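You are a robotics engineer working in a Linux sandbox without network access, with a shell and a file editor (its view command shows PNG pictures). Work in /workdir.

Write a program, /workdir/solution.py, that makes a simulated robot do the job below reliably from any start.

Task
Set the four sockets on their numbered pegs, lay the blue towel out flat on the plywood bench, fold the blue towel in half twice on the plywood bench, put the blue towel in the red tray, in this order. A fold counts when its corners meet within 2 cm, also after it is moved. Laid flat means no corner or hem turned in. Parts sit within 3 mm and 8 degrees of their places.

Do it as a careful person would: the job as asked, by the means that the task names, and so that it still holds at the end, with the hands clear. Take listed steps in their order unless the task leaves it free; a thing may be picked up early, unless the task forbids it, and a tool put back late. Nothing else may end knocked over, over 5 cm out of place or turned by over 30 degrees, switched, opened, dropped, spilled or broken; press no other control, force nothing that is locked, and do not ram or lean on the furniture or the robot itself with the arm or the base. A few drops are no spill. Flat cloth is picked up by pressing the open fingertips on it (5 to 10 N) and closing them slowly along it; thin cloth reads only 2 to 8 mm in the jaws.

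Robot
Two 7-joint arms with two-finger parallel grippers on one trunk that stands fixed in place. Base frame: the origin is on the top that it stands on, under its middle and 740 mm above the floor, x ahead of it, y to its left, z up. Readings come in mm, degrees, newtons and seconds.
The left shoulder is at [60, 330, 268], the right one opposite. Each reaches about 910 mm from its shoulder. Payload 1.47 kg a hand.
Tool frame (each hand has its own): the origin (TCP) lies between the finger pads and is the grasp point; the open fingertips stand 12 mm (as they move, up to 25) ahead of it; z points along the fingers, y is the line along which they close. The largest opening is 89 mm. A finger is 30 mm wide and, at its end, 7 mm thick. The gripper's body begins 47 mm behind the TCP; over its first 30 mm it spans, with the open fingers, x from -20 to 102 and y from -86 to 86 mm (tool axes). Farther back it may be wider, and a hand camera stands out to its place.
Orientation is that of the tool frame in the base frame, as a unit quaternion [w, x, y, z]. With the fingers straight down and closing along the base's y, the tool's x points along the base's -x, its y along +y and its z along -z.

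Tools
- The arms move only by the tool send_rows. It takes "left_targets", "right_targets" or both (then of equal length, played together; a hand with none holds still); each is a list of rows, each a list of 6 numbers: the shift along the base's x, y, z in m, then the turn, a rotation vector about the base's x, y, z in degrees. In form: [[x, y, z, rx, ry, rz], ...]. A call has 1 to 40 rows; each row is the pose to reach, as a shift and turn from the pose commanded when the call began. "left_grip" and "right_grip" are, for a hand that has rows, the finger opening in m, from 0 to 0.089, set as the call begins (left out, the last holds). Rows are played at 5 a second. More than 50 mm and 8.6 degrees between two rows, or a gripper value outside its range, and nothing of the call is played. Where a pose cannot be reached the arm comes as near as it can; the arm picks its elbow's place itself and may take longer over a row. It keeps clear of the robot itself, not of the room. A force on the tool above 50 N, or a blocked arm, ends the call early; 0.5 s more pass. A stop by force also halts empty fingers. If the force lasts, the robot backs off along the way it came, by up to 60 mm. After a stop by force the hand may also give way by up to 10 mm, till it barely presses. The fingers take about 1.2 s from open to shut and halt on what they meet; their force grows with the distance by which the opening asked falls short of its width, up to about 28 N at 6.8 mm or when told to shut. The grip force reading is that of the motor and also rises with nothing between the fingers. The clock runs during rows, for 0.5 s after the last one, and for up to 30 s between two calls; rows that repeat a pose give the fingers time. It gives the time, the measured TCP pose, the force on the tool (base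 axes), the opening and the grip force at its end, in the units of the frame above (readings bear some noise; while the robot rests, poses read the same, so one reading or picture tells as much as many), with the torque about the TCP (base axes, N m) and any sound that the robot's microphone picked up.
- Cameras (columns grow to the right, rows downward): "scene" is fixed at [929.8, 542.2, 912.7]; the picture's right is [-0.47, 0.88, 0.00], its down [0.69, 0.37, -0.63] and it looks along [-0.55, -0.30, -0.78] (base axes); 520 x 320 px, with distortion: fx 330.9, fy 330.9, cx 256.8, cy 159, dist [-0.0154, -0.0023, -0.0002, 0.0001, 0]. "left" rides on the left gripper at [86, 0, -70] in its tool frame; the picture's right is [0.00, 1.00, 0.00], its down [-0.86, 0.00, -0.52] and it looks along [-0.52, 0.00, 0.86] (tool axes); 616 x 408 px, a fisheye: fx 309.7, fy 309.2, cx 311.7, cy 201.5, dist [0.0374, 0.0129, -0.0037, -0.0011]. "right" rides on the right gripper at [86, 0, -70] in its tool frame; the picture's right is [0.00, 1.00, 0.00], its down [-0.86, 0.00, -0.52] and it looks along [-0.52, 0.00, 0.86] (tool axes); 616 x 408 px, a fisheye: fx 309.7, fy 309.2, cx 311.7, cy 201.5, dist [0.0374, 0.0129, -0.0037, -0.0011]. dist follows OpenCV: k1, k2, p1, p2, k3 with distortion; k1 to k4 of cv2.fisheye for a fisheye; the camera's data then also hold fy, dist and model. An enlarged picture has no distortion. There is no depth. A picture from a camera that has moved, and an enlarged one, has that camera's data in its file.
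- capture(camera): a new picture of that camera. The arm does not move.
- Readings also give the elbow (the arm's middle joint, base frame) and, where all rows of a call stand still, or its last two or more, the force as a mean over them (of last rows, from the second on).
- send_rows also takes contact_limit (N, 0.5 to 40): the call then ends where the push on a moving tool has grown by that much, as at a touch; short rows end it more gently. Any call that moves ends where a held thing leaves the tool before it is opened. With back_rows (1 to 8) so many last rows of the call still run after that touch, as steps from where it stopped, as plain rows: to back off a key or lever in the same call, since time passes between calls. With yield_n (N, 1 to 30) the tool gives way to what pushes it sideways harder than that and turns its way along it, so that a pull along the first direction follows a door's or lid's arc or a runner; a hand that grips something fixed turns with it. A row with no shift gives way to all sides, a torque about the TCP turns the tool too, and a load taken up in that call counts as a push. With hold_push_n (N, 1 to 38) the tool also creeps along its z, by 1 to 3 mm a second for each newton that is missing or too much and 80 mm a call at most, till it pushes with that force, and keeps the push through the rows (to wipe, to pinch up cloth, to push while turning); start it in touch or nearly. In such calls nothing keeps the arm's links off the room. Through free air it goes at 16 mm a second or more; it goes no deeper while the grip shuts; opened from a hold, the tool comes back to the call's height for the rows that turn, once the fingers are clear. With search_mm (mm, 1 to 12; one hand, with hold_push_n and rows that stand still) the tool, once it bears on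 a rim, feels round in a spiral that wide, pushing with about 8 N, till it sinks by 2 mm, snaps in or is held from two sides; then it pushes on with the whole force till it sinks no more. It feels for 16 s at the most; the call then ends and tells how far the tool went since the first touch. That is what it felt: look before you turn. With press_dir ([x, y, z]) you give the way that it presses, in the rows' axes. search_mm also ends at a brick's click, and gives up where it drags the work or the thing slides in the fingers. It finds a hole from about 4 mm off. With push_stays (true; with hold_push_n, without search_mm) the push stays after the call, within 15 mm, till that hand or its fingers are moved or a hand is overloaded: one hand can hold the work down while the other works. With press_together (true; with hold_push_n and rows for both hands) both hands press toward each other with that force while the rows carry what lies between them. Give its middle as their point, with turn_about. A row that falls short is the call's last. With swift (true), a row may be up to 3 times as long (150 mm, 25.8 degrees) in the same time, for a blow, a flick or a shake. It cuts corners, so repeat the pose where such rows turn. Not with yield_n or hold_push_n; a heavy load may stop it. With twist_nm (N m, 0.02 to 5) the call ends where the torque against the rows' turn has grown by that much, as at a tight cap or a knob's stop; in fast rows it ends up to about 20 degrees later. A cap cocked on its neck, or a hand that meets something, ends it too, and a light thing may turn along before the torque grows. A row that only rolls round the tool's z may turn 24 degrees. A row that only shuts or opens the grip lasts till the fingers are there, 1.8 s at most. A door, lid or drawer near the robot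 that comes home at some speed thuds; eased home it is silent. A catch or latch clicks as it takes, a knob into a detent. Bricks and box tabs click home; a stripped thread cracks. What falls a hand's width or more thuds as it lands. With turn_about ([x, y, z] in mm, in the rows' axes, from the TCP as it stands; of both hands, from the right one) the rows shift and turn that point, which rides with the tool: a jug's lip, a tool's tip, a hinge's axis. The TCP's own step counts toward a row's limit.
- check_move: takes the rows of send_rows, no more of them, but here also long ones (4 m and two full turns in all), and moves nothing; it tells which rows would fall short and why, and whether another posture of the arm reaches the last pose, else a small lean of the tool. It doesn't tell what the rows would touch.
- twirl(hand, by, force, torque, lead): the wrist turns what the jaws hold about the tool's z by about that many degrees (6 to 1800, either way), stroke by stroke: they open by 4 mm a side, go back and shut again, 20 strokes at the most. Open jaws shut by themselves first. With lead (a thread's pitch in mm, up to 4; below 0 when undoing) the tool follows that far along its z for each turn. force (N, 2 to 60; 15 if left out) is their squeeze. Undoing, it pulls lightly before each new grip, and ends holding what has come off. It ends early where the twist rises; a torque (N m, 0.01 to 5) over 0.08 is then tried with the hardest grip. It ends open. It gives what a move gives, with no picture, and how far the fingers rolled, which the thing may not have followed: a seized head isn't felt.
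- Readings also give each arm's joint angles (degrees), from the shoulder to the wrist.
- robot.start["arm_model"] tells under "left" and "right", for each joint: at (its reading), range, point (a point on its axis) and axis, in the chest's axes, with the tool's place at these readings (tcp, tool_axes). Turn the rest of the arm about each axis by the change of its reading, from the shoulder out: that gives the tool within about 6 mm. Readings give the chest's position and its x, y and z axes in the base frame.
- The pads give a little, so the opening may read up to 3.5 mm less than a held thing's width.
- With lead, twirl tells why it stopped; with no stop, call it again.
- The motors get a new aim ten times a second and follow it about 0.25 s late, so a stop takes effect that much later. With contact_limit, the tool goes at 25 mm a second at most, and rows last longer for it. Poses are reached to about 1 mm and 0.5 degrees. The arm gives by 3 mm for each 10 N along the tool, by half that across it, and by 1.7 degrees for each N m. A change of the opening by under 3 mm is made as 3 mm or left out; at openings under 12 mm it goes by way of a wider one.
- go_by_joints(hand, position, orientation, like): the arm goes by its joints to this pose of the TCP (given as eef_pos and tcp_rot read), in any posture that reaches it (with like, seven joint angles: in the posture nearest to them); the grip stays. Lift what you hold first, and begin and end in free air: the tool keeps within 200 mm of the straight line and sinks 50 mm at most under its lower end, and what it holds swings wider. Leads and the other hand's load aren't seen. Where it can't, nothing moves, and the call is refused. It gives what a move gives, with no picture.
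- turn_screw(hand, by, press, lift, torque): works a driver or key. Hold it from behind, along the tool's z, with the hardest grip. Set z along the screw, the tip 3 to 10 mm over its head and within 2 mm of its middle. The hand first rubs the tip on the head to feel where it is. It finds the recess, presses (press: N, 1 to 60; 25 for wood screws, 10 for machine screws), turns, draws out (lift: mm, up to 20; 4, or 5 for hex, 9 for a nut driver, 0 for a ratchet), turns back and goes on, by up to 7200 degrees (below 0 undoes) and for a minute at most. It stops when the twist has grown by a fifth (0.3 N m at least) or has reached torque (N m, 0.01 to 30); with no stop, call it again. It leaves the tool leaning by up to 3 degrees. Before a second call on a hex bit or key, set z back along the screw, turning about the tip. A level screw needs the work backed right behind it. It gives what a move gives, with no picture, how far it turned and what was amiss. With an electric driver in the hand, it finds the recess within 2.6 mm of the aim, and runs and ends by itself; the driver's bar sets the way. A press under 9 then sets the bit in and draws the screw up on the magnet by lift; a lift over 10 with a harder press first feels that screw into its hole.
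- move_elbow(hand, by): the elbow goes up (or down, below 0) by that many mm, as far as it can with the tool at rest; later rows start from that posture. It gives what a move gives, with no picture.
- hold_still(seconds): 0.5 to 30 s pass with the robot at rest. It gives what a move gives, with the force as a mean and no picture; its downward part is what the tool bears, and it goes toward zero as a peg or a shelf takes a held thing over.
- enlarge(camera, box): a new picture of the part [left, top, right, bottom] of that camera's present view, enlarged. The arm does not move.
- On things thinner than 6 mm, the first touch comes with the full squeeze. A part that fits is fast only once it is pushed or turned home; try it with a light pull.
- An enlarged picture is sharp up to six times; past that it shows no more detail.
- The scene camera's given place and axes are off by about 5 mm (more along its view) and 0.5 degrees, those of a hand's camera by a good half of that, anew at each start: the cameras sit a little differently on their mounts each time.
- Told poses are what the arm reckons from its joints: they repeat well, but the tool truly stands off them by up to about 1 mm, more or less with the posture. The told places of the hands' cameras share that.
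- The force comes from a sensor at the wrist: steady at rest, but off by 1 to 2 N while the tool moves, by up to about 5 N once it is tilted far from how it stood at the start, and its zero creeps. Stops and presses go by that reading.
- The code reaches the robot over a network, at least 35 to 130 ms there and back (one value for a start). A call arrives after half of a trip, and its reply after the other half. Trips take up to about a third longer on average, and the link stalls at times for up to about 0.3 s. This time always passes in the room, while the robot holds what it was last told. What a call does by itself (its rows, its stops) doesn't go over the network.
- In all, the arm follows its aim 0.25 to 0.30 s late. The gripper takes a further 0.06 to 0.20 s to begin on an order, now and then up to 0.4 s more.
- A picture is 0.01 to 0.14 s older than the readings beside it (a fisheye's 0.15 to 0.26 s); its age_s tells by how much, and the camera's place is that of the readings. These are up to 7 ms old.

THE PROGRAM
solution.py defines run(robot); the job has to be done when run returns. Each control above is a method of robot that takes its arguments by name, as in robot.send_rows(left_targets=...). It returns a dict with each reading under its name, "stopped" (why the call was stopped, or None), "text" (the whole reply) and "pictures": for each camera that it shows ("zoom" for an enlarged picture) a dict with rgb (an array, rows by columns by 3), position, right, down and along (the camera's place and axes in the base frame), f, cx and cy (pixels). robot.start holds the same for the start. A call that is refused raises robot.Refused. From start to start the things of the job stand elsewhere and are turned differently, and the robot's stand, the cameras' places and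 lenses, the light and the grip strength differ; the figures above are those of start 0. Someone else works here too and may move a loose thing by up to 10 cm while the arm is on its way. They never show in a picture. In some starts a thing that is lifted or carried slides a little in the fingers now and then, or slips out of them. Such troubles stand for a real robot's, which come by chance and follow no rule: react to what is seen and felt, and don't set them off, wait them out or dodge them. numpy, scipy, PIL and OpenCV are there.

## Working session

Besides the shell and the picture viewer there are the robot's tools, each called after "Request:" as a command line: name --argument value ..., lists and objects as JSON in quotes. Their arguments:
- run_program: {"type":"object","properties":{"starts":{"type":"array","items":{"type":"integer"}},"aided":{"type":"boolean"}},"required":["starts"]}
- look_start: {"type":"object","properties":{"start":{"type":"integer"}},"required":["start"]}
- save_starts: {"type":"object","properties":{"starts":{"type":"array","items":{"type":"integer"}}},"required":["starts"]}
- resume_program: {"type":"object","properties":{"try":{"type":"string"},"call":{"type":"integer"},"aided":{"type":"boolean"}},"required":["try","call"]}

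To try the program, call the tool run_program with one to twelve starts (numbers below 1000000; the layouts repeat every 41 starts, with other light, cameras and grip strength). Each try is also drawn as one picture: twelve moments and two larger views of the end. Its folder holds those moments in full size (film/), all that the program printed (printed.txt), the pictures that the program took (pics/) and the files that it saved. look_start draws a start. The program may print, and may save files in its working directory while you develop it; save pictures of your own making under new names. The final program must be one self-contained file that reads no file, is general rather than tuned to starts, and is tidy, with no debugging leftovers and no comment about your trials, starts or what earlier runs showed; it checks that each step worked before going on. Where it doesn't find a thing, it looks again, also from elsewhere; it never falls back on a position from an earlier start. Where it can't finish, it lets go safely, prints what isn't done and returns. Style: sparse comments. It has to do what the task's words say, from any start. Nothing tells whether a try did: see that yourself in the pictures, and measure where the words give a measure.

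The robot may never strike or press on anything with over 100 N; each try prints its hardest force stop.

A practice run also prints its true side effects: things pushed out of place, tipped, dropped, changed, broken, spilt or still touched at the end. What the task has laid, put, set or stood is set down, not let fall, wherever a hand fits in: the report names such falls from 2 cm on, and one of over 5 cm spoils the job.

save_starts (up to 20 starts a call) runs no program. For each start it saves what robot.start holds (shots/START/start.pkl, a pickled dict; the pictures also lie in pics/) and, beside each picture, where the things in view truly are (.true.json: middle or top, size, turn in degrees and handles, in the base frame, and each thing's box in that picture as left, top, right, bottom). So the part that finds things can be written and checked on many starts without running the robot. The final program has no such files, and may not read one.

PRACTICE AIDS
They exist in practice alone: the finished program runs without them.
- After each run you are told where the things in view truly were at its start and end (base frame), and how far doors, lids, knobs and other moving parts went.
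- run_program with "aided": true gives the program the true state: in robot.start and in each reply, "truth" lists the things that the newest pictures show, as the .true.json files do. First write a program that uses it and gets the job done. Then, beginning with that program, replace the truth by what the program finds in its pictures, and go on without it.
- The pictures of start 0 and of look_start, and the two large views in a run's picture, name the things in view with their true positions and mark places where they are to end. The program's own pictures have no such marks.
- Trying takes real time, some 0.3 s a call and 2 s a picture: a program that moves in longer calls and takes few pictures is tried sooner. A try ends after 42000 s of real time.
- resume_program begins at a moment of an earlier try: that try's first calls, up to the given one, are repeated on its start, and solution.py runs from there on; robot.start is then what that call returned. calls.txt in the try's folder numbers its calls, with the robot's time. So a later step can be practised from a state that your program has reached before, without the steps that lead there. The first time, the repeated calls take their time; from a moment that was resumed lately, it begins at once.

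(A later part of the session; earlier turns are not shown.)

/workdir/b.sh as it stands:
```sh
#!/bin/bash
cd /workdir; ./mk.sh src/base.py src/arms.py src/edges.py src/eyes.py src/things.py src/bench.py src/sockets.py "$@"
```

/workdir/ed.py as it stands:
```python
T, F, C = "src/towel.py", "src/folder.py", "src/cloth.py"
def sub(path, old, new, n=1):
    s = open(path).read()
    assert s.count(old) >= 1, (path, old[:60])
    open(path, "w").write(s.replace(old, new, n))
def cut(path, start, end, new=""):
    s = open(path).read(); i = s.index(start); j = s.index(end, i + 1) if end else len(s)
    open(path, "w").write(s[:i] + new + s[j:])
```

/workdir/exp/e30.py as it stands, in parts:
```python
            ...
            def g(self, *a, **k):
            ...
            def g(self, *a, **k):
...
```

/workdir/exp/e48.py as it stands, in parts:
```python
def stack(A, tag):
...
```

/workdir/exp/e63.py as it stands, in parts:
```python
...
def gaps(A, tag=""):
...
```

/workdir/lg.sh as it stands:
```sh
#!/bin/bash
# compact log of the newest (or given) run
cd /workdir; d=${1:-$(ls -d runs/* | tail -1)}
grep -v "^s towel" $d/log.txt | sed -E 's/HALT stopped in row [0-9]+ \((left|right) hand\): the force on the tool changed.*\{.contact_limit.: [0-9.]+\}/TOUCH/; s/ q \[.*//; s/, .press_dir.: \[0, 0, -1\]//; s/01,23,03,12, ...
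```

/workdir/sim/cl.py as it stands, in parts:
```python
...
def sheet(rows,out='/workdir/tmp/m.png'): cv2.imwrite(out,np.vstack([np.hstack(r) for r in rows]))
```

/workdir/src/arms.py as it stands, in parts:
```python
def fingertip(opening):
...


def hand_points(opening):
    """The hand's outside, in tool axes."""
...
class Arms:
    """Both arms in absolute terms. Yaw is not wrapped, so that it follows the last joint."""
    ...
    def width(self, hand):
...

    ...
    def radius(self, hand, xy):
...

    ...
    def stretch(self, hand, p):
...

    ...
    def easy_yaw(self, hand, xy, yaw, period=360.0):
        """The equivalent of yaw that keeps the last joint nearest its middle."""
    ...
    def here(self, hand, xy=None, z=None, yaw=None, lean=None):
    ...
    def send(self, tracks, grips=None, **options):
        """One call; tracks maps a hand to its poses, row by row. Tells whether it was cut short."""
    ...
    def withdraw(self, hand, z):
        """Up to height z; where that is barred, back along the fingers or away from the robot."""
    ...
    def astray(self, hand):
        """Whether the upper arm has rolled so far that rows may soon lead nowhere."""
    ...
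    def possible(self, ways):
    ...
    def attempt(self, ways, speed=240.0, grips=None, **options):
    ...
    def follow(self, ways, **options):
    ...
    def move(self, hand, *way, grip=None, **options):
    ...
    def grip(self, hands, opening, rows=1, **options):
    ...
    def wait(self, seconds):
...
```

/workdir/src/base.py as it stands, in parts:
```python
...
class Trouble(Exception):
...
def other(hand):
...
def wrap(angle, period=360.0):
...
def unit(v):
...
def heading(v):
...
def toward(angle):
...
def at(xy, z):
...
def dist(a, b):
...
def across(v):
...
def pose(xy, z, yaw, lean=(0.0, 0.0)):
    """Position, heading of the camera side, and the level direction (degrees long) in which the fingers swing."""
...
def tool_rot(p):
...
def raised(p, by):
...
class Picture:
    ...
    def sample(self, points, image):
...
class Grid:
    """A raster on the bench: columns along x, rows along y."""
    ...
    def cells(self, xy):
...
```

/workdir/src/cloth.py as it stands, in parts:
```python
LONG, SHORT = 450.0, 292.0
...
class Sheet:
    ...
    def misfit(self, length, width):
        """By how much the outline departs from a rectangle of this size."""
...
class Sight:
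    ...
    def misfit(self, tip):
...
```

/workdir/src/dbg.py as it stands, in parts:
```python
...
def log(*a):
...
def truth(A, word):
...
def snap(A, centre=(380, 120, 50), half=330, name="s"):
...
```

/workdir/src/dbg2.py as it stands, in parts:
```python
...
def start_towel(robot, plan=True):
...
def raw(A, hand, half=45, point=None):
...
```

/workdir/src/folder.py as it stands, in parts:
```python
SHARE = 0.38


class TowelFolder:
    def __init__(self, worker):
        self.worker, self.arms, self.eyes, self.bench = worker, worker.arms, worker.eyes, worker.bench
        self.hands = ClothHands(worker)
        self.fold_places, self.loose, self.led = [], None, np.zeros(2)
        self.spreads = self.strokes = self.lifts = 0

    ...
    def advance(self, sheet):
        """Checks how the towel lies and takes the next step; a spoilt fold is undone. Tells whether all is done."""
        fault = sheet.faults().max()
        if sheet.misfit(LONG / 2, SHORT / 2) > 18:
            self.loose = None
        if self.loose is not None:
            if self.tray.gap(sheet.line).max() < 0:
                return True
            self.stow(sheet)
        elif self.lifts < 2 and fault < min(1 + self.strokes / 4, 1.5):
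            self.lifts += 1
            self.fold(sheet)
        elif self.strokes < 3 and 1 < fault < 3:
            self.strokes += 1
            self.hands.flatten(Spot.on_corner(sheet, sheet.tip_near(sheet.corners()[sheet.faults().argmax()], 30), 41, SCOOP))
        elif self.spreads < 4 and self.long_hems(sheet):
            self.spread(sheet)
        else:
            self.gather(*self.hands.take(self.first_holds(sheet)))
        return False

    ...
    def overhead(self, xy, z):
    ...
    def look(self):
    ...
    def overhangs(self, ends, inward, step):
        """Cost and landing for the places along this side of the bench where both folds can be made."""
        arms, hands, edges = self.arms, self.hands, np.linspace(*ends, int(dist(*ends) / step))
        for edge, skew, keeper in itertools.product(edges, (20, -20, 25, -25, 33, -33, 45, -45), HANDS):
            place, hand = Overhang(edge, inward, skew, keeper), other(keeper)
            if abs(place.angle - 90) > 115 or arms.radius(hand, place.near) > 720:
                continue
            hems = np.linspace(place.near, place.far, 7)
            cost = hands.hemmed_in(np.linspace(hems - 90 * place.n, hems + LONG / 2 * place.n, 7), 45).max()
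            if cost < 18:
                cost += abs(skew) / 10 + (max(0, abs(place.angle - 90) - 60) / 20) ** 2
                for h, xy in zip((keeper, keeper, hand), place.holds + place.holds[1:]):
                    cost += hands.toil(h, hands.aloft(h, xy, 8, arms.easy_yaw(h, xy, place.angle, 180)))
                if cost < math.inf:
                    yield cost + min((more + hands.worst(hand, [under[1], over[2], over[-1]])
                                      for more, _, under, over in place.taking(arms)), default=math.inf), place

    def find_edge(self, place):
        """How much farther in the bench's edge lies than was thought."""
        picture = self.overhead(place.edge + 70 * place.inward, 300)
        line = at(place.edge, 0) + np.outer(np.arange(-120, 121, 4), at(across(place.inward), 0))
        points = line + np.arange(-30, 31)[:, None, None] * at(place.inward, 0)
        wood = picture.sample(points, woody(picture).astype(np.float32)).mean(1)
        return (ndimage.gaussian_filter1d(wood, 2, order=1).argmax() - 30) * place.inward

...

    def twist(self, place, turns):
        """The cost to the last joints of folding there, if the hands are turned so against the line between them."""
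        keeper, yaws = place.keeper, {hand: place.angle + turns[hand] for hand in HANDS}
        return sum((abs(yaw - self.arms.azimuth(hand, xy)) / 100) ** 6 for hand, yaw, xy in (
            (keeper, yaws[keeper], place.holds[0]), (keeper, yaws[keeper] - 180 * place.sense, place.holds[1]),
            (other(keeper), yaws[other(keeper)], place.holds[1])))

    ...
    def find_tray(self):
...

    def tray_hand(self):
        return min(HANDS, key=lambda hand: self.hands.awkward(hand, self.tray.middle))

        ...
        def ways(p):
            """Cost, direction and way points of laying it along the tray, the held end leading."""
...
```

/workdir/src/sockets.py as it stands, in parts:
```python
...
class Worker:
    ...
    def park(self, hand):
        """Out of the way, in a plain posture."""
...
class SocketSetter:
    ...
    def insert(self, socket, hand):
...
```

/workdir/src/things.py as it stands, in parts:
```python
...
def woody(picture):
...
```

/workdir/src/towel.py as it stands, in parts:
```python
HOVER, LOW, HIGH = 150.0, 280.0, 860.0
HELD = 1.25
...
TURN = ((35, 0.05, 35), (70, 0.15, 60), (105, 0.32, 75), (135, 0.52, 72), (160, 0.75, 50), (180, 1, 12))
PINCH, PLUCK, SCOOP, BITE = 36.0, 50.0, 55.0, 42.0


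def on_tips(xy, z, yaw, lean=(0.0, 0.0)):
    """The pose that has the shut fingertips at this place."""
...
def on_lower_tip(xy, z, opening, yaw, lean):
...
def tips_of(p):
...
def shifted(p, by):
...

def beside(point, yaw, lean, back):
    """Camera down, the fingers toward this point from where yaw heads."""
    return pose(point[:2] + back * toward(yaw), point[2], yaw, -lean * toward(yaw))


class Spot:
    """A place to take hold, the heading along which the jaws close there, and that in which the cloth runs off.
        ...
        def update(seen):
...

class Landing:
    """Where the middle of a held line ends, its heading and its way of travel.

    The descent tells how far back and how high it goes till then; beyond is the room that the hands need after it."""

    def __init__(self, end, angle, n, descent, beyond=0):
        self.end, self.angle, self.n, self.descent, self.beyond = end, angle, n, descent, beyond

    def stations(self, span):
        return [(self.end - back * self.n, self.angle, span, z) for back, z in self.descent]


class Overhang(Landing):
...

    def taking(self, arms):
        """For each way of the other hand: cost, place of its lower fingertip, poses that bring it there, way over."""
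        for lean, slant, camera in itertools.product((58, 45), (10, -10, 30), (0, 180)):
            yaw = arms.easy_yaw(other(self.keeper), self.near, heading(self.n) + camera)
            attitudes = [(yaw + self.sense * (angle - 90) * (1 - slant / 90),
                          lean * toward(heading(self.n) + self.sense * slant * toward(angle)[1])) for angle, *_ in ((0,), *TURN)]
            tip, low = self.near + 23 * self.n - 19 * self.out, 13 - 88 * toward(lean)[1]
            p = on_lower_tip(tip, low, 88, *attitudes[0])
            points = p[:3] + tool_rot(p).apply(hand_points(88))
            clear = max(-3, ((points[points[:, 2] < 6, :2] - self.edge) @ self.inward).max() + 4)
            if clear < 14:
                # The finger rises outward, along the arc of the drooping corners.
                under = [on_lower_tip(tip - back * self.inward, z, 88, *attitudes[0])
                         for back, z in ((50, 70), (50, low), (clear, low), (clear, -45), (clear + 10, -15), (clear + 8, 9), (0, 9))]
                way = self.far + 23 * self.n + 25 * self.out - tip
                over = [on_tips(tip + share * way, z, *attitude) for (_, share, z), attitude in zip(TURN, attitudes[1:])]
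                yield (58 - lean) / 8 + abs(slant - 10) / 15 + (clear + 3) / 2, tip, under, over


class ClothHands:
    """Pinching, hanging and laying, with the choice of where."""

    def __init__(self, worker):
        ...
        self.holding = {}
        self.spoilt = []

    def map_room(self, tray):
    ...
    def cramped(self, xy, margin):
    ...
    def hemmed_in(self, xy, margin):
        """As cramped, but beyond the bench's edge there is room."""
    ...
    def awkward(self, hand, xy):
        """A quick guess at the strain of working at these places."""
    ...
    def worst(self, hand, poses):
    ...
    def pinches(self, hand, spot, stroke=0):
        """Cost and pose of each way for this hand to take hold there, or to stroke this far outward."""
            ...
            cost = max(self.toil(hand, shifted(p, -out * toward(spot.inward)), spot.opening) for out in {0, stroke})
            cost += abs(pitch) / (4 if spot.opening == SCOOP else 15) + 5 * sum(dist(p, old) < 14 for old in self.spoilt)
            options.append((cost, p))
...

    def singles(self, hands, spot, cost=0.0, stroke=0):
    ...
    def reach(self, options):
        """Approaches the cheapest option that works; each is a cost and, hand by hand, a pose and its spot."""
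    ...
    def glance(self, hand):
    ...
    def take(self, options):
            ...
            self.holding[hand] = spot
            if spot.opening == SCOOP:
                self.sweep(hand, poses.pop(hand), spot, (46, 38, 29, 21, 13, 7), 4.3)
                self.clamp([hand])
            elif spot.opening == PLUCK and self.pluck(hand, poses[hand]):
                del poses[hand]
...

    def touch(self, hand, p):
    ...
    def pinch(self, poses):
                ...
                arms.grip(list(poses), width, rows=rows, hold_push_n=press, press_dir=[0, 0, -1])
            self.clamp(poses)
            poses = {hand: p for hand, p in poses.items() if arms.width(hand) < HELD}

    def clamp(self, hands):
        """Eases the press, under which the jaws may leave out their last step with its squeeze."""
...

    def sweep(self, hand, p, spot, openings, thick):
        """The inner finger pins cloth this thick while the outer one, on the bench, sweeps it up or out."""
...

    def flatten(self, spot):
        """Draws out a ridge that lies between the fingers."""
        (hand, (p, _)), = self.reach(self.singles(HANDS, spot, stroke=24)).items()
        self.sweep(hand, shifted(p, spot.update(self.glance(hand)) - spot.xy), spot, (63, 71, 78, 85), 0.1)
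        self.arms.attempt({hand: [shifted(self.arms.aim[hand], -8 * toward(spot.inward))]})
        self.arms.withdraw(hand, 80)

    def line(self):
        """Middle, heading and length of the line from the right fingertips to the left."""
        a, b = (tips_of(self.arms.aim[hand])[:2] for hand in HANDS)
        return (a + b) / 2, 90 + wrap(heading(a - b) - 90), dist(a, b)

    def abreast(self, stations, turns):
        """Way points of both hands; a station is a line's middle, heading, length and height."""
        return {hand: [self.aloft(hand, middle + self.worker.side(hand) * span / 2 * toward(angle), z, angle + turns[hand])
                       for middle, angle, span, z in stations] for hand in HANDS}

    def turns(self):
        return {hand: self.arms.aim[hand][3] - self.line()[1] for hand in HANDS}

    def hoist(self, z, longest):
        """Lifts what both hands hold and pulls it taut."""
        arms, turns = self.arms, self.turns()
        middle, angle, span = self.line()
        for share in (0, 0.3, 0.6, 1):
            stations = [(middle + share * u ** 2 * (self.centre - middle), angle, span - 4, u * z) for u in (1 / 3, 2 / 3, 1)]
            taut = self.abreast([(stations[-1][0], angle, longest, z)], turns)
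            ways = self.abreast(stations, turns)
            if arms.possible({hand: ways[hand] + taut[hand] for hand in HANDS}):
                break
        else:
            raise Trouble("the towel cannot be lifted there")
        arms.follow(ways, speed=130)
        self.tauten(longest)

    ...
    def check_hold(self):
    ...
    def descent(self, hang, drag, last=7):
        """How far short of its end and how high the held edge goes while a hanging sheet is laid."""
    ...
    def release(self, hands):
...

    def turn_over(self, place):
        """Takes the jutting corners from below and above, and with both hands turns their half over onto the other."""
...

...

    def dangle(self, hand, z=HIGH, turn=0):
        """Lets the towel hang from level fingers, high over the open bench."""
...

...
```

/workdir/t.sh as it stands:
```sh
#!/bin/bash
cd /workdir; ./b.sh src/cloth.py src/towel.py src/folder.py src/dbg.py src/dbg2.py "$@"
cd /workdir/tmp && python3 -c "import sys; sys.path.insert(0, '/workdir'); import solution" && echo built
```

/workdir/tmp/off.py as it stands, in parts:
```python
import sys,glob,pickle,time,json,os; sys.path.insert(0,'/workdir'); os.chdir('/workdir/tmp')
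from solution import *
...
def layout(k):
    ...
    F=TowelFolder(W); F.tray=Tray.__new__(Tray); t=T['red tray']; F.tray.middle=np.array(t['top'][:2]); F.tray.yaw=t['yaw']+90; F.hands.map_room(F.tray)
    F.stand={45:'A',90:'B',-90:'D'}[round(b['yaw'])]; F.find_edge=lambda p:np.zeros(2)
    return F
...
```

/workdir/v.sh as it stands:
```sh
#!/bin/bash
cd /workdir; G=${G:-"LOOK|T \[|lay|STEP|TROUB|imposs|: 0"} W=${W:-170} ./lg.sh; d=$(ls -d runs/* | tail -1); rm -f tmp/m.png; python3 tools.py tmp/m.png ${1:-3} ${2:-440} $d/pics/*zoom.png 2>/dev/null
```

```bash
cd /workdir && cp -r src old/src_$(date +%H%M) && cat > tmp/ed1.py <<'EOF'
import sys; sys.path.insert(0,'/workdir')
from ed import *
sub(T, 'PINCH, PLUCK, SCOOP, BITE = 36.0, 50.0, 55.0, 42.0\n', 'PINCH, PLUCK, STROKE, PUSH = 36.0, 50.0, 55.0, 80.0\nJUT, DIAGONAL = 37.0, heading((SHORT, LONG))\n')
sub(T, 'class Landing:\n', '''class Bite:
    """A hold by the faces on what juts out over the bench's edge; the lower fingertip gets as near to its aim as it can."""

    def __init__(self, aim, edge, inward, opening, yaw, lean):
        self.opening, self.attitude = opening, (yaw, lean)
        low = 13 - opening * toward(np.linalg.norm(lean))[1]
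        p = on_lower_tip(aim, low, opening, yaw, lean)
        points = p[:3] + tool_rot(p).apply(hand_points(opening))
        self.short = ((points[points[:, 2] < 6, :2] - edge) @ inward).max() + 4
        self.tip = aim - self.short * inward
        # The finger rises outward, along the arc of the drooping cloth.
        self.way = [on_lower_tip(self.tip - back * unit(lean) - out * inward, z, opening, yaw, lean)
                    for back, out, z in ((60, 0, 70), (60, 0, low), (0, 0, low), (0, 0, 0.7 * low), (0, 3, 0.3 * low), (0, 1, 4))]

    def closed_to(self, opening):
        return on_lower_tip(self.tip, 5, opening, *self.attitude)


class Packet:
    """The twice folded towel: its middle, and the ways along its hem and its side from where the four corners meet."""

    def __init__(self, middle, hem, side):
        self.middle, self.axes = middle, np.array([hem, side])
        self.corner = middle - [SHORT / 4, LONG / 4] @ self.axes
        self.sense = np.sign(across(hem) @ side)

    def way(self, slant):
        return toward(slant) @ self.axes

    def moved(self, middle, turn):
        return Packet(middle, *(turned(v, turn) for v in self.axes))

    def cover(self):
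        return self.middle + Grid((0, 0), (SHORT / 4, LONG / 4), SHORT / 8).points()[..., :2] @ self.axes


class Landing:
''')
sub(T, 'def beside(', '''def turned(v, angle):
    return toward(angle) @ [v, across(v)]


def beside(''')
cut(T, '    def taking(self, arms):', '\n\nclass ClothHands', '''    def taking(self, arms):
        """For each way of the other hand: cost, bite and way over."""
        for lean, slant, camera in itertools.product((58, 45), (10, -10, 30), (0, 180)):
            yaw = arms.easy_yaw(other(self.keeper), self.near, heading(self.n) + camera)
            attitudes = [(yaw + self.sense * (angle - 90) * (1 - slant / 90),
                          lean * turned(self.n, self.sense * slant * toward(angle)[1])) for angle, *_ in ((0,), *TURN)]
            bite = Bite(self.near + 23 * self.n - 19 * self.out, self.edge, self.inward, 88, *attitudes[0])
            if bite.short < 14:
                way = [(self.holds[1] - self.holds[0]) @ self.n - 2, (self.far + self.near - 2 * bite.tip) @ self.out + 6]
                over = [on_tips(bite.tip + share * np.dot(way, [self.n, self.out]), z, *attitude)
                        for (_, share, z), attitude in zip(TURN, attitudes[1:])]
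                yield (58 - lean) / 8 + abs(slant - 10) / 15 + max(0, bite.short + 3) / 2, bite, over
''')
sub(T, 'abs(pitch) / (4 if spot.opening == SCOOP else 15)', 'abs(pitch) / (4 if spot.opening > PLUCK else 15)')
sub(T, '''            if spot.opening == SCOOP:
                self.sweep(hand, poses.pop(hand), spot, (46, 38, 29, 21, 13, 7), 4.3)
                self.clamp([hand])
            elif spot.opening''', '''            if spot.opening''')
sub(T, '''            self.clamp(poses)
''', '''            # Under the full press the jaws may leave out their last step with its squeeze.
            arms.send({hand: [raised(arms.aim[hand], 1.8)] for hand in poses}, {hand: 0 for hand in poses})
''')
cut(T, '    def clamp(self, hands):', '    def line(self):', '''    def flatten(self, spot):
        """The inner finger pins the cloth while the outer one draws out a ridge that lies between them."""
        arms, inward = self.arms, toward(spot.inward)
        (hand, (p, _)), = self.reach(self.singles(HANDS, spot, stroke=24)).items()
        tips = tips_of(shifted(p, spot.update(self.glance(hand)) - spot.xy))

        def stance(opening, z):
            return on_lower_tip(tips[:2] + (STROKE / 2 - opening) * inward, tips[2] + z, opening, p[3], p[4:] + 0.1 * inward)

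        arms.move(hand, stance(STROKE, 18))
        self.touch(hand, stance(STROKE, 0))
        z = arms.aim[hand][2] - stance(STROKE, 2)[2]
        for opening in (STROKE, 63, 71, 78, 85):
            arms.send({hand: [stance(opening, z)]}, {hand: opening})
        arms.attempt({hand: [shifted(arms.aim[hand], -8 * inward)]})
        arms.withdraw(hand, 80)

    def slide(self, spot, goal, turn):
        """Presses the open fingertips on the packet, whose layers then move as one."""
        def way(p):
            return [pose(turned(p[:2] - spot.xy, s * turn) + spot.xy + s * (goal - spot.xy), p[2], p[3] + s * turn,
                         turned(p[4:], s * turn)) for s in (0.25, 0.5, 0.75, 1)]

        arms = self.arms
        (hand, (p, _)), = self.reach((cost + self.worst(hand, way(p)), {hand: (p, spot)})
                                     for hand in HANDS for cost, p in self.pinches(hand, spot)).items()
        by = spot.update(self.glance(hand)) - spot.xy
        p, spot.xy = raised(shifted(p, by), fingertip(PUSH) - 24), spot.xy + by
        arms.move(hand, raised(p, 22))
        self.touch(hand, p)
        arms.attempt({hand: way(arms.aim[hand])}, speed=70, hold_push_n=4, press_dir=[0, 0, -1])
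        arms.withdraw(hand, 80)

''')
cut(T, '    def turn_over(self, place):', '    def dangle(', '''    def bite(self, hand, bite):
        """The lower finger stays in place while the jaws shut."""
        arms = self.arms
        arms.move(hand, *bite.way[:2], grip=bite.opening)
        if not arms.attempt({hand: bite.way[2:]}, contact_limit=6):
            for opening in np.arange(0, bite.opening, 22)[::-1]:
                arms.send({hand: [bite.closed_to(opening)]}, {hand: opening})
        if not HELD < arms.width(hand) < 20:
            arms.grip(hand, 40)
            arms.attempt({hand: [shifted(arms.aim[hand], -60 * unit(bite.attitude[1])), bite.way[0]]})
            raise Trouble("the corners were missed")
        self.holding[hand] = Spot(bite.tip, 0)

    def slip_out(self, hand):
        """Lets go of a bite and draws the lower finger out from under it."""
        arms, p = self.arms, self.arms.aim[hand]
        del self.holding[hand]
        p = on_lower_tip(tips_of(p), tips_of(p)[2] + 8, 24, p[3], p[4:])
        arms.send({hand: [p]}, {hand: 24})
        p = raised(shifted(p, -45 * unit(p[4:])), 20)
        arms.move(hand, p, speed=60)
        arms.withdraw(hand, HOVER)

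    def turn_over(self, place):
        """Takes the jutting corners from below and above, and with both hands turns their half over onto the other."""
        arms, keeper, hand = self.arms, place.keeper, other(place.keeper)
        options = cheapest((cost + self.worst(hand, bite.way + over), bite, over) for cost, bite, over in place.taking(arms))
        for (_, bite, over), tilt in itertools.product(options, (35, 15, 0)):
            keeping = place.keeping(arms.aim[keeper][3], tilt)
            if arms.possible({hand: bite.way + over, keeper: [arms.aim[keeper]] * len(bite.way) + keeping}):
                break
        else:
            raise Trouble("the corners are out of reach")
        self.bite(hand, bite)
        arms.follow({hand: over, keeper: keeping}, speed=100)
        self.check_hold()
        self.slip_out(hand)
        self.release([keeper])

    def carryings(self, hand, packet, bite, tray):
        """Cost, goal, way up and way down for each way to hang the packet by its corners and draw it down into the tray."""
        arms, (yaw, lean), hold = self.arms, bite.attitude, packet.axes @ (bite.tip - packet.corner)
        slant, hang = heading(packet.axes @ lean), dist(hold, (SHORT / 2, LONG / 2))

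        def stance(packet, back, z, yaw, lean):
            """The higher the hand, the more nearly plumb is the packet's diagonal."""
            share, askew = min(1, z / hang), DIAGONAL - slant
            return on_tips(packet.corner + hold @ packet.axes + back * packet.way(DIAGONAL), z + 14, yaw + share * packet.sense * askew,
                           (1 - share) * lean * packet.way(slant) + share * askew * packet.way(DIAGONAL - 90))

        up = [stance(packet, share * hang, z, yaw, np.linalg.norm(lean)) for share, z in ((0.05, 70), (0.3, 170), (0.8, hang + 45))]
        for side, sense in itertools.product((toward(tray.yaw), -toward(tray.yaw)), (1, -1)):
            goal = Packet(tray.middle + 10 * sense * across(side), sense * across(side), side)
            last = arms.easy_yaw(hand, tray.middle, heading(packet.axes @ toward(yaw) @ goal.axes))
            down = [stance(goal, back, z, last, 38) for back, z in ((hang + 25, hang + 45), (hang + 25, hang), *self.descent(hang, 25, 2)[1:])]
            a, b, turn = tips_of(up[-1]), tips_of(down[0]), down[0][3] - up[-1][3]
            over = [on_tips(a + s * (b - a), a[2], up[-1][3] + s * turn, turned(up[-1][4:], s * turn)) for s in np.linspace(0, 1, 7)[1:]]
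            yield self.worst(hand, up + over + down) + abs(turn) / 60, goal, up + over, down

''')

sub(F, 'SHARE = 0.38\n\n\n', '')
sub(F, '41, SCOOP))', '41, STROKE))')
sub(F, '''hands.worst(hand, [under[1], over[2], over[-1]])
                                      for more, _, under, over in''', '''hands.worst(hand, [bite.way[1], over[2], over[-1]])
                                      for more, bite, over in''')
cut(F, '    def find_edge(self, place):', '    def twist(', '''    def find_edge(self, edge, inward):
        """A close view of the bench's edge corrects this point on it."""
        picture = self.overhead(edge + 70 * inward, 300)
        line = at(edge, 0) + np.outer(np.arange(-120, 121, 4), at(across(inward), 0))
        points = line + np.arange(-30, 31)[:, None, None] * at(inward, 0)
        wood = picture.sample(points, woody(picture).astype(np.float32)).mean(1)
        return edge + (ndimage.gaussian_filter1d(wood, 2, order=1).argmax() - 30) * inward

    def sides(self):
        """The ends of each side of the bench, and its inward direction."""
        corners = self.bench.corners
        return [(ends, unit(corners.mean(0) - ends.mean(0))) for ends in np.stack([corners, np.roll(corners, -1, 0)], 1)]

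    def plan_folds(self):
        for step in (30, 8):
            for _, place in cheapest((option for side in self.sides() for option in self.overhangs(*side, step)), 1):
                ends = self.find_edge(place.edge, place.inward) + np.outer((-60, 60), across(place.inward))
                self.fold_places = cheapest(self.overhangs(ends, place.inward, 8), 50)
            if self.fold_places:
                return
        raise Trouble("there is no room to fold the towel")

''')
cut(F, '    def tray_hand(self):', None, '''    def bites(self, packet, edge, inward):
        """Cost, hand and bite for each way to take the corners of a packet that juts out here."""
        arms, hands = self.arms, self.hands
        run = min(packet.axes, key=lambda way: abs(way @ inward))
        for hand, slant, lean, camera in itertools.product(HANDS, (13, 20, 35), (62, 50), (90, -90)):
            cost = hands.awkward(hand, self.tray.middle)
            if cost < 20 and arms.radius(hand, edge) < 720:
                fingers = toward(slant) @ [run, inward]
                bite = Bite(packet.corner + (42 - slant / 3) * run + 22 * inward, edge, inward, 64,
                            arms.easy_yaw(hand, edge, heading(fingers) + camera), lean * fingers)
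                if bite.short < 15:
                    yield cost + hands.worst(hand, bite.way[1:3]) + (62 - lean) / 8 + max(0, bite.short) / 2, hand, bite

    def brinks(self, packet):
        """Cost, place on the bench's edge, middle and turn for the ways to slide the packet out over it."""
        place = self.fold_places[0][1]
        for way, along in itertools.product(packet.axes, range(-600, 601, 25)):
            edge, turn = place.edge + along * across(place.inward), wrap(heading(place.inward) - heading(way))
            middle = edge - JUT * place.inward + turned(packet.middle - packet.corner, turn)
            stages = [packet.moved(packet.middle + s * (middle - packet.middle), s * turn) for s in np.linspace(0.1, 1, 10)]
            cost = self.hands.hemmed_in(np.array([stage.cover() for stage in stages]), 40).max() + self.hands.cramped(middle, 30)
            if cost < 10:
                cost += min((more for more, *_ in self.bites(stages[-1], edge, place.inward)), default=math.inf)
                yield cost + abs(turn) / 40 + dist(middle, packet.middle) / 300, edge, middle, turn

    def stow(self, sheet):
        """Slides the packet till it juts out over the bench's edge; from there it is carried by all its four corners."""
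        hands, inward = self.hands, self.fold_places[0][1].inward
        frame = sheet.frame(LONG / 2, SHORT / 2)
        k = np.argmax(frame @ self.loose)
        packet = Packet(frame.mean(0), unit(frame[3 - k] - frame[k]), unit(frame[k ^ 1] - frame[k]))
        near = sheet.line[np.linalg.norm(sheet.line - packet.corner, axis=1) < 45]
        packet = packet.moved(packet.middle + ((near - packet.corner) @ packet.axes.T).min(0) @ packet.axes, 0)
        if self.brink is not None and dist(packet.corner, self.brink - JUT * inward) < 12:
            return self.carry(packet, inward)
        self.find_tray()
        for _, edge, middle, turn in cheapest(self.brinks(packet), 1):
            self.brink = self.find_edge(edge, inward)
            middle += self.brink - edge
            spot = Spot(packet.middle, heading(packet.axes[1]), 0, lambda seen: packet.middle + sheet.slide(seen, *frame), PUSH)
            hands.slide(spot, middle, turn)
            self.near, self.axis, self.loose = middle, turned(packet.axes[1], turn), turned(self.loose, turn)
            return
        raise Trouble("there is no room to take the towel up")

    def carry(self, packet, inward):
        arms, hands, edge, self.brink = self.arms, self.hands, self.brink, None
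        options = [(cost + more, hand, bite, *ways) for cost, hand, bite in cheapest(self.bites(packet, edge, inward), 8)
                   for more, *ways in hands.carryings(hand, packet, bite, self.tray)]
        for afresh, (_, hand, bite, goal, up, down) in itertools.product((False, True), cheapest(options, 16)):
            self.worker.park(other(hand))
            if afresh or arms.astray(hand):
                self.worker.park(hand)
            if arms.possible({hand: bite.way + up + down}):
                hands.bite(hand, bite)
                arms.move(hand, *up, speed=150)
                arms.wait(0.5)
                hands.check_hold()
                self.near, self.axis, self.loose = goal.middle, goal.axes[1], -goal.way(DIAGONAL)
                arms.move(hand, *down, speed=110)
                return hands.slip_out(hand)
        raise Trouble("the tray is out of reach")
''')
sub(F, 'self.fold_places, self.loose, self.led = [], None, np.zeros(2)', 'self.fold_places, self.loose, self.brink, self.led = [], None, None, np.zeros(2)')
EOF
python3 tmp/ed1.py && ./t.sh exp/e30.py && cat > tmp/off2.py <<'EOF'
from off import *
ims=[]
for k in (map(int,sys.argv[1:]) if sys.argv[1:] else range(41)):
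    F=layout(k); F.plan_folds(); P=F.fold_places[0][1]; B=F.bench; H=F.hands; A=F.arms
    pk=Packet(P.far+SHORT/4*P.out+LONG/4*P.n,P.out,P.n); t=time.time()
    opts=cheapest(F.brinks(pk)); t=time.time()-t
    im=np.zeros(B.grid.shape+(3,),np.uint8); im[B.top]=(120,160,200); im[H.clear<0]=(0,0,160); im[B.wall]=(160,80,0)
    def draw(p,c):
        q=p.corner+np.array([[0,0],[146,0],[146,225],[0,225]])@p.axes; cv2.polylines(im,[(B.grid.cells(q)).astype(np.int32)],True,c,1); cv2.circle(im,tuple(B.grid.cells(p.corner).astype(int).tolist()),2,c,-1)
    draw(pk,(255,255,255))
    if not opts: print(k,F.stand,'NONE')
    else:
        c,edge,mid,turn=opts[0]; g=pk.moved(mid,turn); draw(g,(0,255,0))
        o=cheapest([(cost+more,cost,hand,bite,*w) for cost,hand,bite in cheapest(F.bites(g,edge,P.inward),8) for more,*w in H.carryings(hand,g,bite,F.tray)])
        s=''
        if o:
            tot,cb,h,b,goal,up,down=o[0]; draw(goal,(255,255,0))
            s=f"{h[0]} n{len(o)} bite {cb:.1f} tot {tot:.1f} short {b.short:.0f} lean {np.linalg.norm(b.attitude[1]):.0f} slant {heading(g.axes@b.attitude[1]):.0f} yaw {b.attitude[0]:.0f}->{down[-1][3]:.0f} str {max(A.stretch(h,p) for p in b.way):.0f} {max(A.stretch(h,p) for p in up+down):.0f}"
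        print(k,F.stand,len(opts),f"{t:.1f}s c {c:.1f} edge {edge.round()} turn {turn:.0f} way {dist(mid,pk.middle):.0f}",s)
    im=np.ascontiguousarray(im[::-1][60:300,60:235]); cv2.putText(im,str(k),(0,15),0,0.5,(255,255,255)); ims.append(im)
while len(ims)%9: ims.append(0*ims[0])
cv2.imwrite('m.png',np.vstack([np.hstack(ims[i:i+9]) for i in range(0,len(ims),9)]))
EOF
cd tmp && python3 off2.py
```

```text
builtTraceback (most recent call last):
  File "/workdir/tmp/off2.py", line 4, in <module>
    F=layout(k); F.plan_folds(); P=F.fold_places[0][1]; B=F.bench; H=F.hands; A=F.arms
                 ~~~~~~~~~~~~^^
  File "/workdir/solution.py", line 2415, in plan_folds
    ends = self.find_edge(place.edge, place.inward) + np.outer((-60, 60), across(place.inward))
           ~~~~~~~~~~~~~~^^^^^^^^^^^^^^^^^^^^^^^^^^
TypeError: layout.<locals>.<lambda>() takes 1 positional argument but 2 were given
```

View /workdir/tmp/m.png

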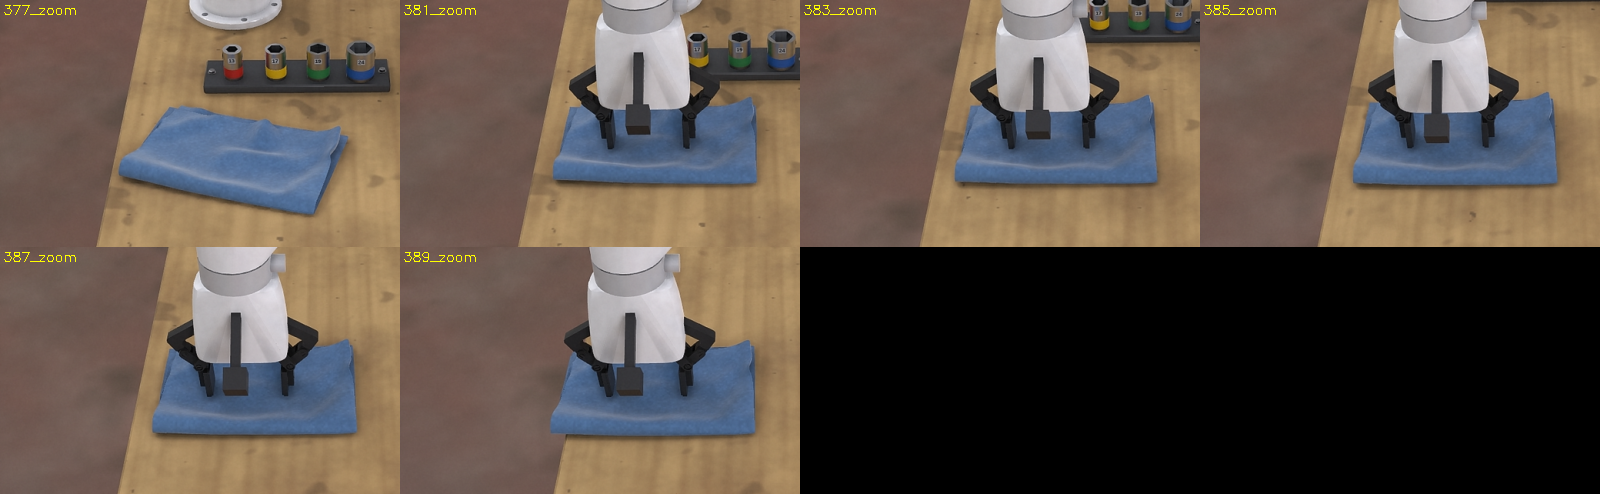

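```bash
cd /workdir/tmp && sed -i 's/F.find_edge=lambda p:np.zeros(2)/F.find_edge=lambda e,i:e/' off.py && python3 off2.py
```

```text
0 A 16 0.4s c 7.2 edge [569.   3.] turn 20 way 248 l n9 bite 5.9 tot 8.0 short 4 lean 50 slant 13 yaw -32->-21 str 606 530
1 A 16 0.6s c 7.9 edge [569.   3.] turn 20 way 248 l n6 bite 6.5 tot 8.8 short 4 lean 50 slant 13 yaw -32->-50 str 606 530
2 D NONE
3 A 13 0.3s c 7.5 edge [533. -33.] turn 20 way 200 l n5 bite 6.4 tot 8.7 short 4 lean 50 slant 13 yaw -32->-51 str 613 534
4 A 15 0.4s c 7.2 edge [569.   3.] turn 20 way 248 l n6 bite 5.9 tot 7.9 short 4 lean 50 slant 13 yaw -32->-34 str 606 530
5 A 18 0.5s c 8.1 edge [586.  20.] turn 20 way 272 l n4 bite 6.7 tot 8.8 short 4 lean 50 slant 13 yaw -32->-25 str 603 530
6 B 24 0.4s c 4.5 edge [500. 196.] turn -25 way 74 l n7 bite 4.5 tot 8.4 short 3 lean 62 slant 20 yaw -20->-12 str 518 416
7 A 15 0.6s c 7.2 edge [569.   3.] turn 20 way 248 l n3 bite 5.9 tot 8.1 short 4 lean 50 slant 13 yaw -32->-17 str 606 530
8 A 15 0.4s c 7.4 edge [551. -15.] turn 20 way 224 l n6 bite 6.1 tot 8.4 short 4 lean 50 slant 13 yaw -32->-48 str 609 532
9 A 20 0.6s c 9.5 edge [586.  20.] turn 20 way 272 l n6 bite 8.1 tot 10.3 short 4 lean 50 slant 13 yaw -32->-47 str 603 547
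10 A 15 0.5s c 7.2 edge [569.   3.] turn 20 way 248 l n8 bite 5.9 tot 8.1 short 4 lean 50 slant 13 yaw -32->-19 str 606 530
11 A 19 0.7s c 10.7 edge [586.  20.] turn 20 way 272 l n6 bite 9.3 tot 11.5 short 4 lean 50 slant 13 yaw -32->-49 str 603 564
12 A 18 0.4s c 8.8 edge [586.  20.] turn 20 way 272 l n4 bite 7.4 tot 9.4 short 4 lean 50 slant 13 yaw -32->-27 str 603 530
13 B 28 0.5s c 6.4 edge [500.  28.] turn 115 way 120 
14 A 16 0.4s c 8.0 edge [586.  20.] turn 20 way 272 l n8 bite 6.6 tot 8.8 short 4 lean 50 slant 13 yaw -32->-46 str 603 530
15 A 17 0.5s c 7.4 edge [586.  20.] turn 20 way 272 l n5 bite 6.0 tot 8.0 short 4 lean 50 slant 13 yaw -32->-28 str 603 530
16 A 15 0.5s c 7.3 edge [569.   3.] turn 20 way 248 l n4 bite 6.0 tot 8.1 short 4 lean 50 slant 13 yaw -32->-23 str 606 530
17 B 25 0.4s c 6.3 edge [500.  28.] turn 115 way 120 
18 A 14 0.4s c 7.3 edge [551. -15.] turn 20 way 224 l n4 bite 6.1 tot 8.3 short 4 lean 50 slant 13 yaw -32->-21 str 609 532
19 A 17 0.5s c 7.3 edge [586.  20.] turn 20 way 272 l n2 bite 5.9 tot 8.0 short 4 lean 50 slant 13 yaw -32->-20 str 603 530
20 A 21 0.5s c 9.3 edge [586.  20.] turn 20 way 272 l n2 bite 7.9 tot 10.3 short 4 lean 50 slant 13 yaw -32->-4 str 603 589
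21 B 37 0.6s c 7.8 edge [500.  28.] turn 115 way 120 
22 A 18 0.5s c 7.7 edge [586.  20.] turn 20 way 272 l n3 bite 6.2 tot 8.2 short 4 lean 50 slant 13 yaw -32->-29 str 603 530
23 A 20 0.5s c 7.8 edge [586.  20.] turn 20 way 272 l n2 bite 6.4 tot 8.7 short 4 lean 50 slant 13 yaw -32->-10 str 603 534
24 A 14 0.4s c 7.3 edge [551. -15.] turn 20 way 224 l n3 bite 6.0 tot 8.2 short 4 lean 50 slant 13 yaw -32->-44 str 609 532
25 A 18 0.5s c 7.6 edge [586.  20.] turn 20 way 272 l n2 bite 6.2 tot 8.5 short 4 lean 50 slant 13 yaw -32->-14 str 603 530
26 A 17 0.4s c 8.1 edge [586.  20.] turn 20 way 272 l n5 bite 6.7 tot 8.8 short 4 lean 50 slant 13 yaw -32->-37 str 603 530
27 A 16 0.6s c 8.8 edge [586.  20.] turn 20 way 272 l n4 bite 7.4 tot 9.5 short 4 lean 50 slant 13 yaw -32->-44 str 603 530
28 A 19 0.5s c 8.5 edge [586.  20.] turn 20 way 272 l n5 bite 7.1 tot 9.5 short 4 lean 50 slant 13 yaw -32->-53 str 603 546
29 A 20 0.5s c 11.8 edge [586.  20.] turn 20 way 272 l n4 bite 10.4 tot 12.4 short 4 lean 50 slant 13 yaw -32->-28 str 603 559
30 B 19 0.4s c 6.8 edge [500.  30.] turn 115 way 120 
31 A 16 0.5s c 7.6 edge [569.   3.] turn 20 way 248 l n7 bite 6.2 tot 9.6 short 4 lean 50 slant 13 yaw -32->98 str 606 568
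32 A 18 0.5s c 7.4 edge [586.  20.] turn 20 way 272 l n5 bite 6.0 tot 8.1 short 4 lean 50 slant 13 yaw -32->-23 str 603 530
33 A 16 0.4s c 8.2 edge [569.   3.] turn 20 way 248 l n7 bite 6.9 tot 10.0 short 4 lean 50 slant 13 yaw -32->97 str 606 585
34 A 17 0.4s c 8.3 edge [586.  20.] turn 20 way 272 l n7 bite 6.9 tot 9.2 short 4 lean 50 slant 13 yaw -32->-49 str 603 530
35 A 16 0.7s c 7.2 edge [569.   3.] turn 20 way 248 l n6 bite 5.9 tot 7.9 short 4 lean 50 slant 13 yaw -32->-30 str 606 530
36 A 15 0.5s c 7.2 edge [569.   3.] turn 20 way 248 l n4 bite 5.9 tot 8.1 short 4 lean 50 slant 13 yaw -32->-15 str 606 530
37 A 22 0.5s c 10.7 edge [586.  20.] turn 20 way 272 l n4 bite 9.3 tot 11.5 short 4 lean 50 slant 13 yaw -32->-15 str 603 563
38 D NONE
39 A 19 0.6s c 9.8 edge [586.  20.] turn 20 way 272 l n4 bite 8.4 tot 10.7 short 4 lean 50 slant 13 yaw -32->-9 str 603 598
40 A 20 0.5s c 8.0 edge [586.  20.] turn 20 way 272 l n4 bite 6.6 tot 8.7 short 4 lean 50 slant 13 yaw -32->-22 str 603 530
```

View /workdir/tmp/m.png

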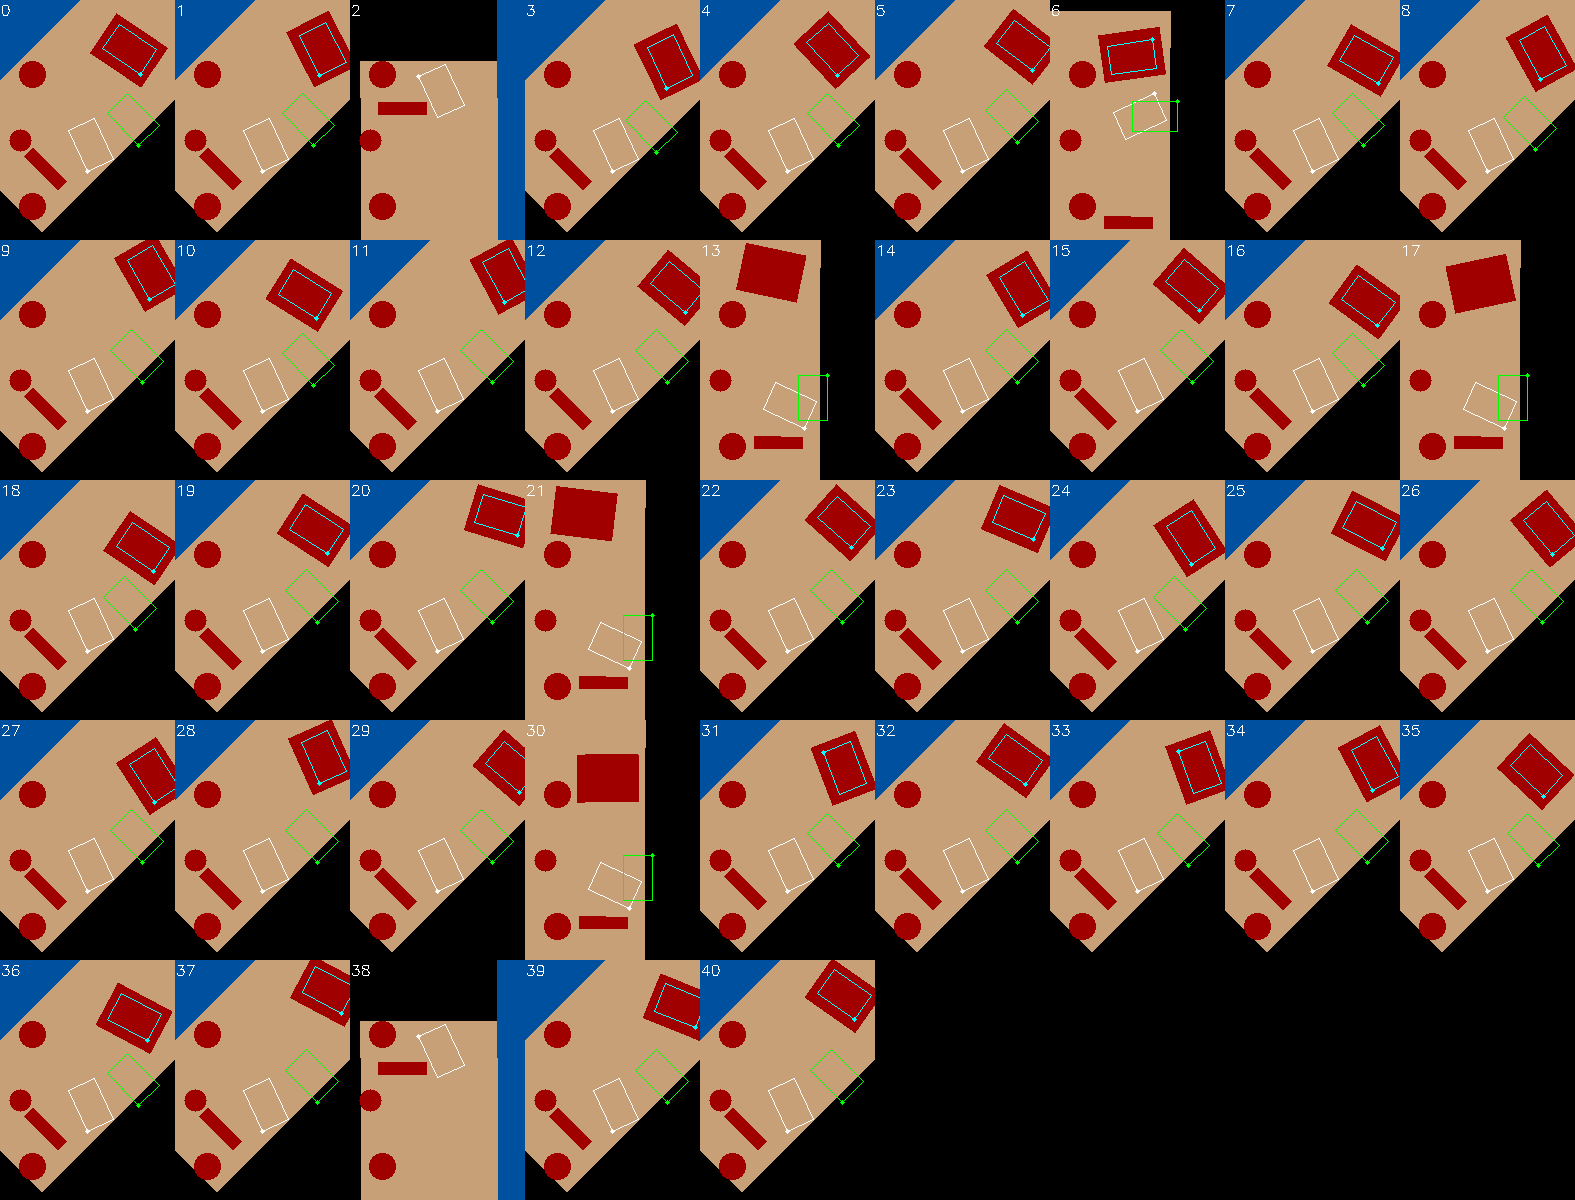

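```bash
cd /workdir && cat > exp/e73.py <<'EOF'
def rel(A, tag, half=200, z=0):
    C0 = corners(A) if truth(A, "towel") else np.array([[500, 100, 0]]); c = np.array(truth(A, "towel")[0]["centre"]) if truth(A, "towel") else C0[0]
    snap(A, (C0.mean(0) + c) / 2, half); C = corners(A)
    log("   REL", tag, C.mean(0).round(), (C - C.mean(0)).round().astype(int).tolist(), spatial.distance.pdist(C).round())
_in = [None]
_ca = TowelFolder.carry
def _ca2(self, *a):
    _in[0] = True
    try: return _ca(self, *a)
    finally: _in[0] = None
TowelFolder.carry = _ca2
_at3 = Arms.attempt
def _at4(self, ways, **o):
    if _in[0] and len(ways) == 1 and ("speed" in o or "contact_limit" in o):
        (h, way), = ways.items(); cuts = {4: [1, 3, 4], 9: [1, 2, 3, 9], 7: [2, 4, 6, 7]}.get(len(way), [len(way)])
        for a, b in zip([0] + cuts, cuts):
            r = _at3(self, {h: way[a:b]}, **o)
            if r: return r
            if len(way) == 4: raw(self, h, 70); gaps(self, "   BITE")
            else: rel(self, f"{len(way)}:{b}")
        return None
    return _at3(self, ways, **o)
Arms.attempt = _at4
def run(robot):
    F = start_towel(robot); A = F.arms
    c = np.array(truth(A, "towel")[0]["centre"][:2]); F.loose = corners(A).mean(0)[:2] - c; F.near = c
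    F.gather = F.spread = F.first_holds = None
    with contextlib.suppress(Trouble):
        for k in range(4):
            s = F.look()
            if s.misfit(LONG / 2, SHORT / 2) > 18 or F.advance(s): break
    rel(A, "end")
EOF
./t.sh exp/e30.py exp/e73.py
```

```text
built
```

Request:
resume_program --try "111_start3" --call 329 --aided true

```text
start 3: the program ran to its end; ended at 533 s after 37 calls; force stops 0; side effects: none; picture: runs/113_start3/film.png
truly, at the start (base frame, mm): thirteen millimetre socket middle [334.0, -87.0, 19.0], turned -30.0 degrees; seventeen millimetre socket middle [231.0, 64.0, 19.0], turned 93.0 degrees; nineteen millimetre socket middle [351.0, 40.0, 19.0], turned 35.0 degrees; twenty-four millimetre socket middle [140.0, -26.0, 19.0], turned 165.0 degrees; blue towel middle [390.0, 137.0, 18.0], its own corners [[348.0, 77.0, 3.0], [497.0, 156.0, 1.0], [451.0, 201.0, 21.0], [238.0, 85.0, 1.0]], 24% lying open; plywood bench top [318.0, 247.0, 0.0], turned 45.0 degrees; red tray top [616.0, 393.0, 4.0], turned 26.0 degrees; red tray middle [616.0, 393.0, 15.0], turned 26.0 degrees
truly, at the end (base frame, mm): thirteen millimetre socket middle [189.0, -191.0, 31.0], turned -46.0 degrees; seventeen millimetre socket middle [151.0, -154.0, 31.0], turned 135.0 degrees; nineteen millimetre socket middle [114.0, -117.0, 31.0], turned 45.0 degrees; twenty-four millimetre socket middle [77.0, -81.0, 31.0], turned 136.0 degrees; blue towel middle [538.0, 76.0, 2.0], its own corners [[551.0, -44.0, -9.0], [562.0, -38.0, -10.0], [551.0, -41.0, -30.0], [561.0, -35.0, -26.0]], 25% lying open; plywood bench top [318.0, 247.0, 0.0], turned 45.0 degrees; red tray top [616.0, 393.0, 4.0], turned 26.0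 degrees
```

```bash
cd /workdir; G="REL|HALT|LOOK|STEP|TROUB|imposs|BITE|: 0" ./v.sh 5 360
```

```text
[488.5 #2] LOOK Sheet(area 24.9 box 231x149 hid 0 ([ 405. -145.] a85 f5) ([297. 55.] a93 f3) ([175. -11.] a88 f3) ([ 276. -206.] a87 f5)) misfit [138, 56, 4] faults [17. 
[488.5 #2] STEP stow
[532.1 #6] LOOK Sheet(area 23.9 box 229x148 hid 0 ([549. -37.] a95 f6) ([663. 44.] a85 f5) ([505. 204.] a92 f4) ([408. 103.] a90 f3)) misfit [154, 72, 21] faults [18.7 18
 REL end [556. -40. -19.] [[-5, -4, 10], [6, 2, 9], [-5, -2, -11], [5, 4, -7]] [13. 21. 22. 23. 16. 12.]
```

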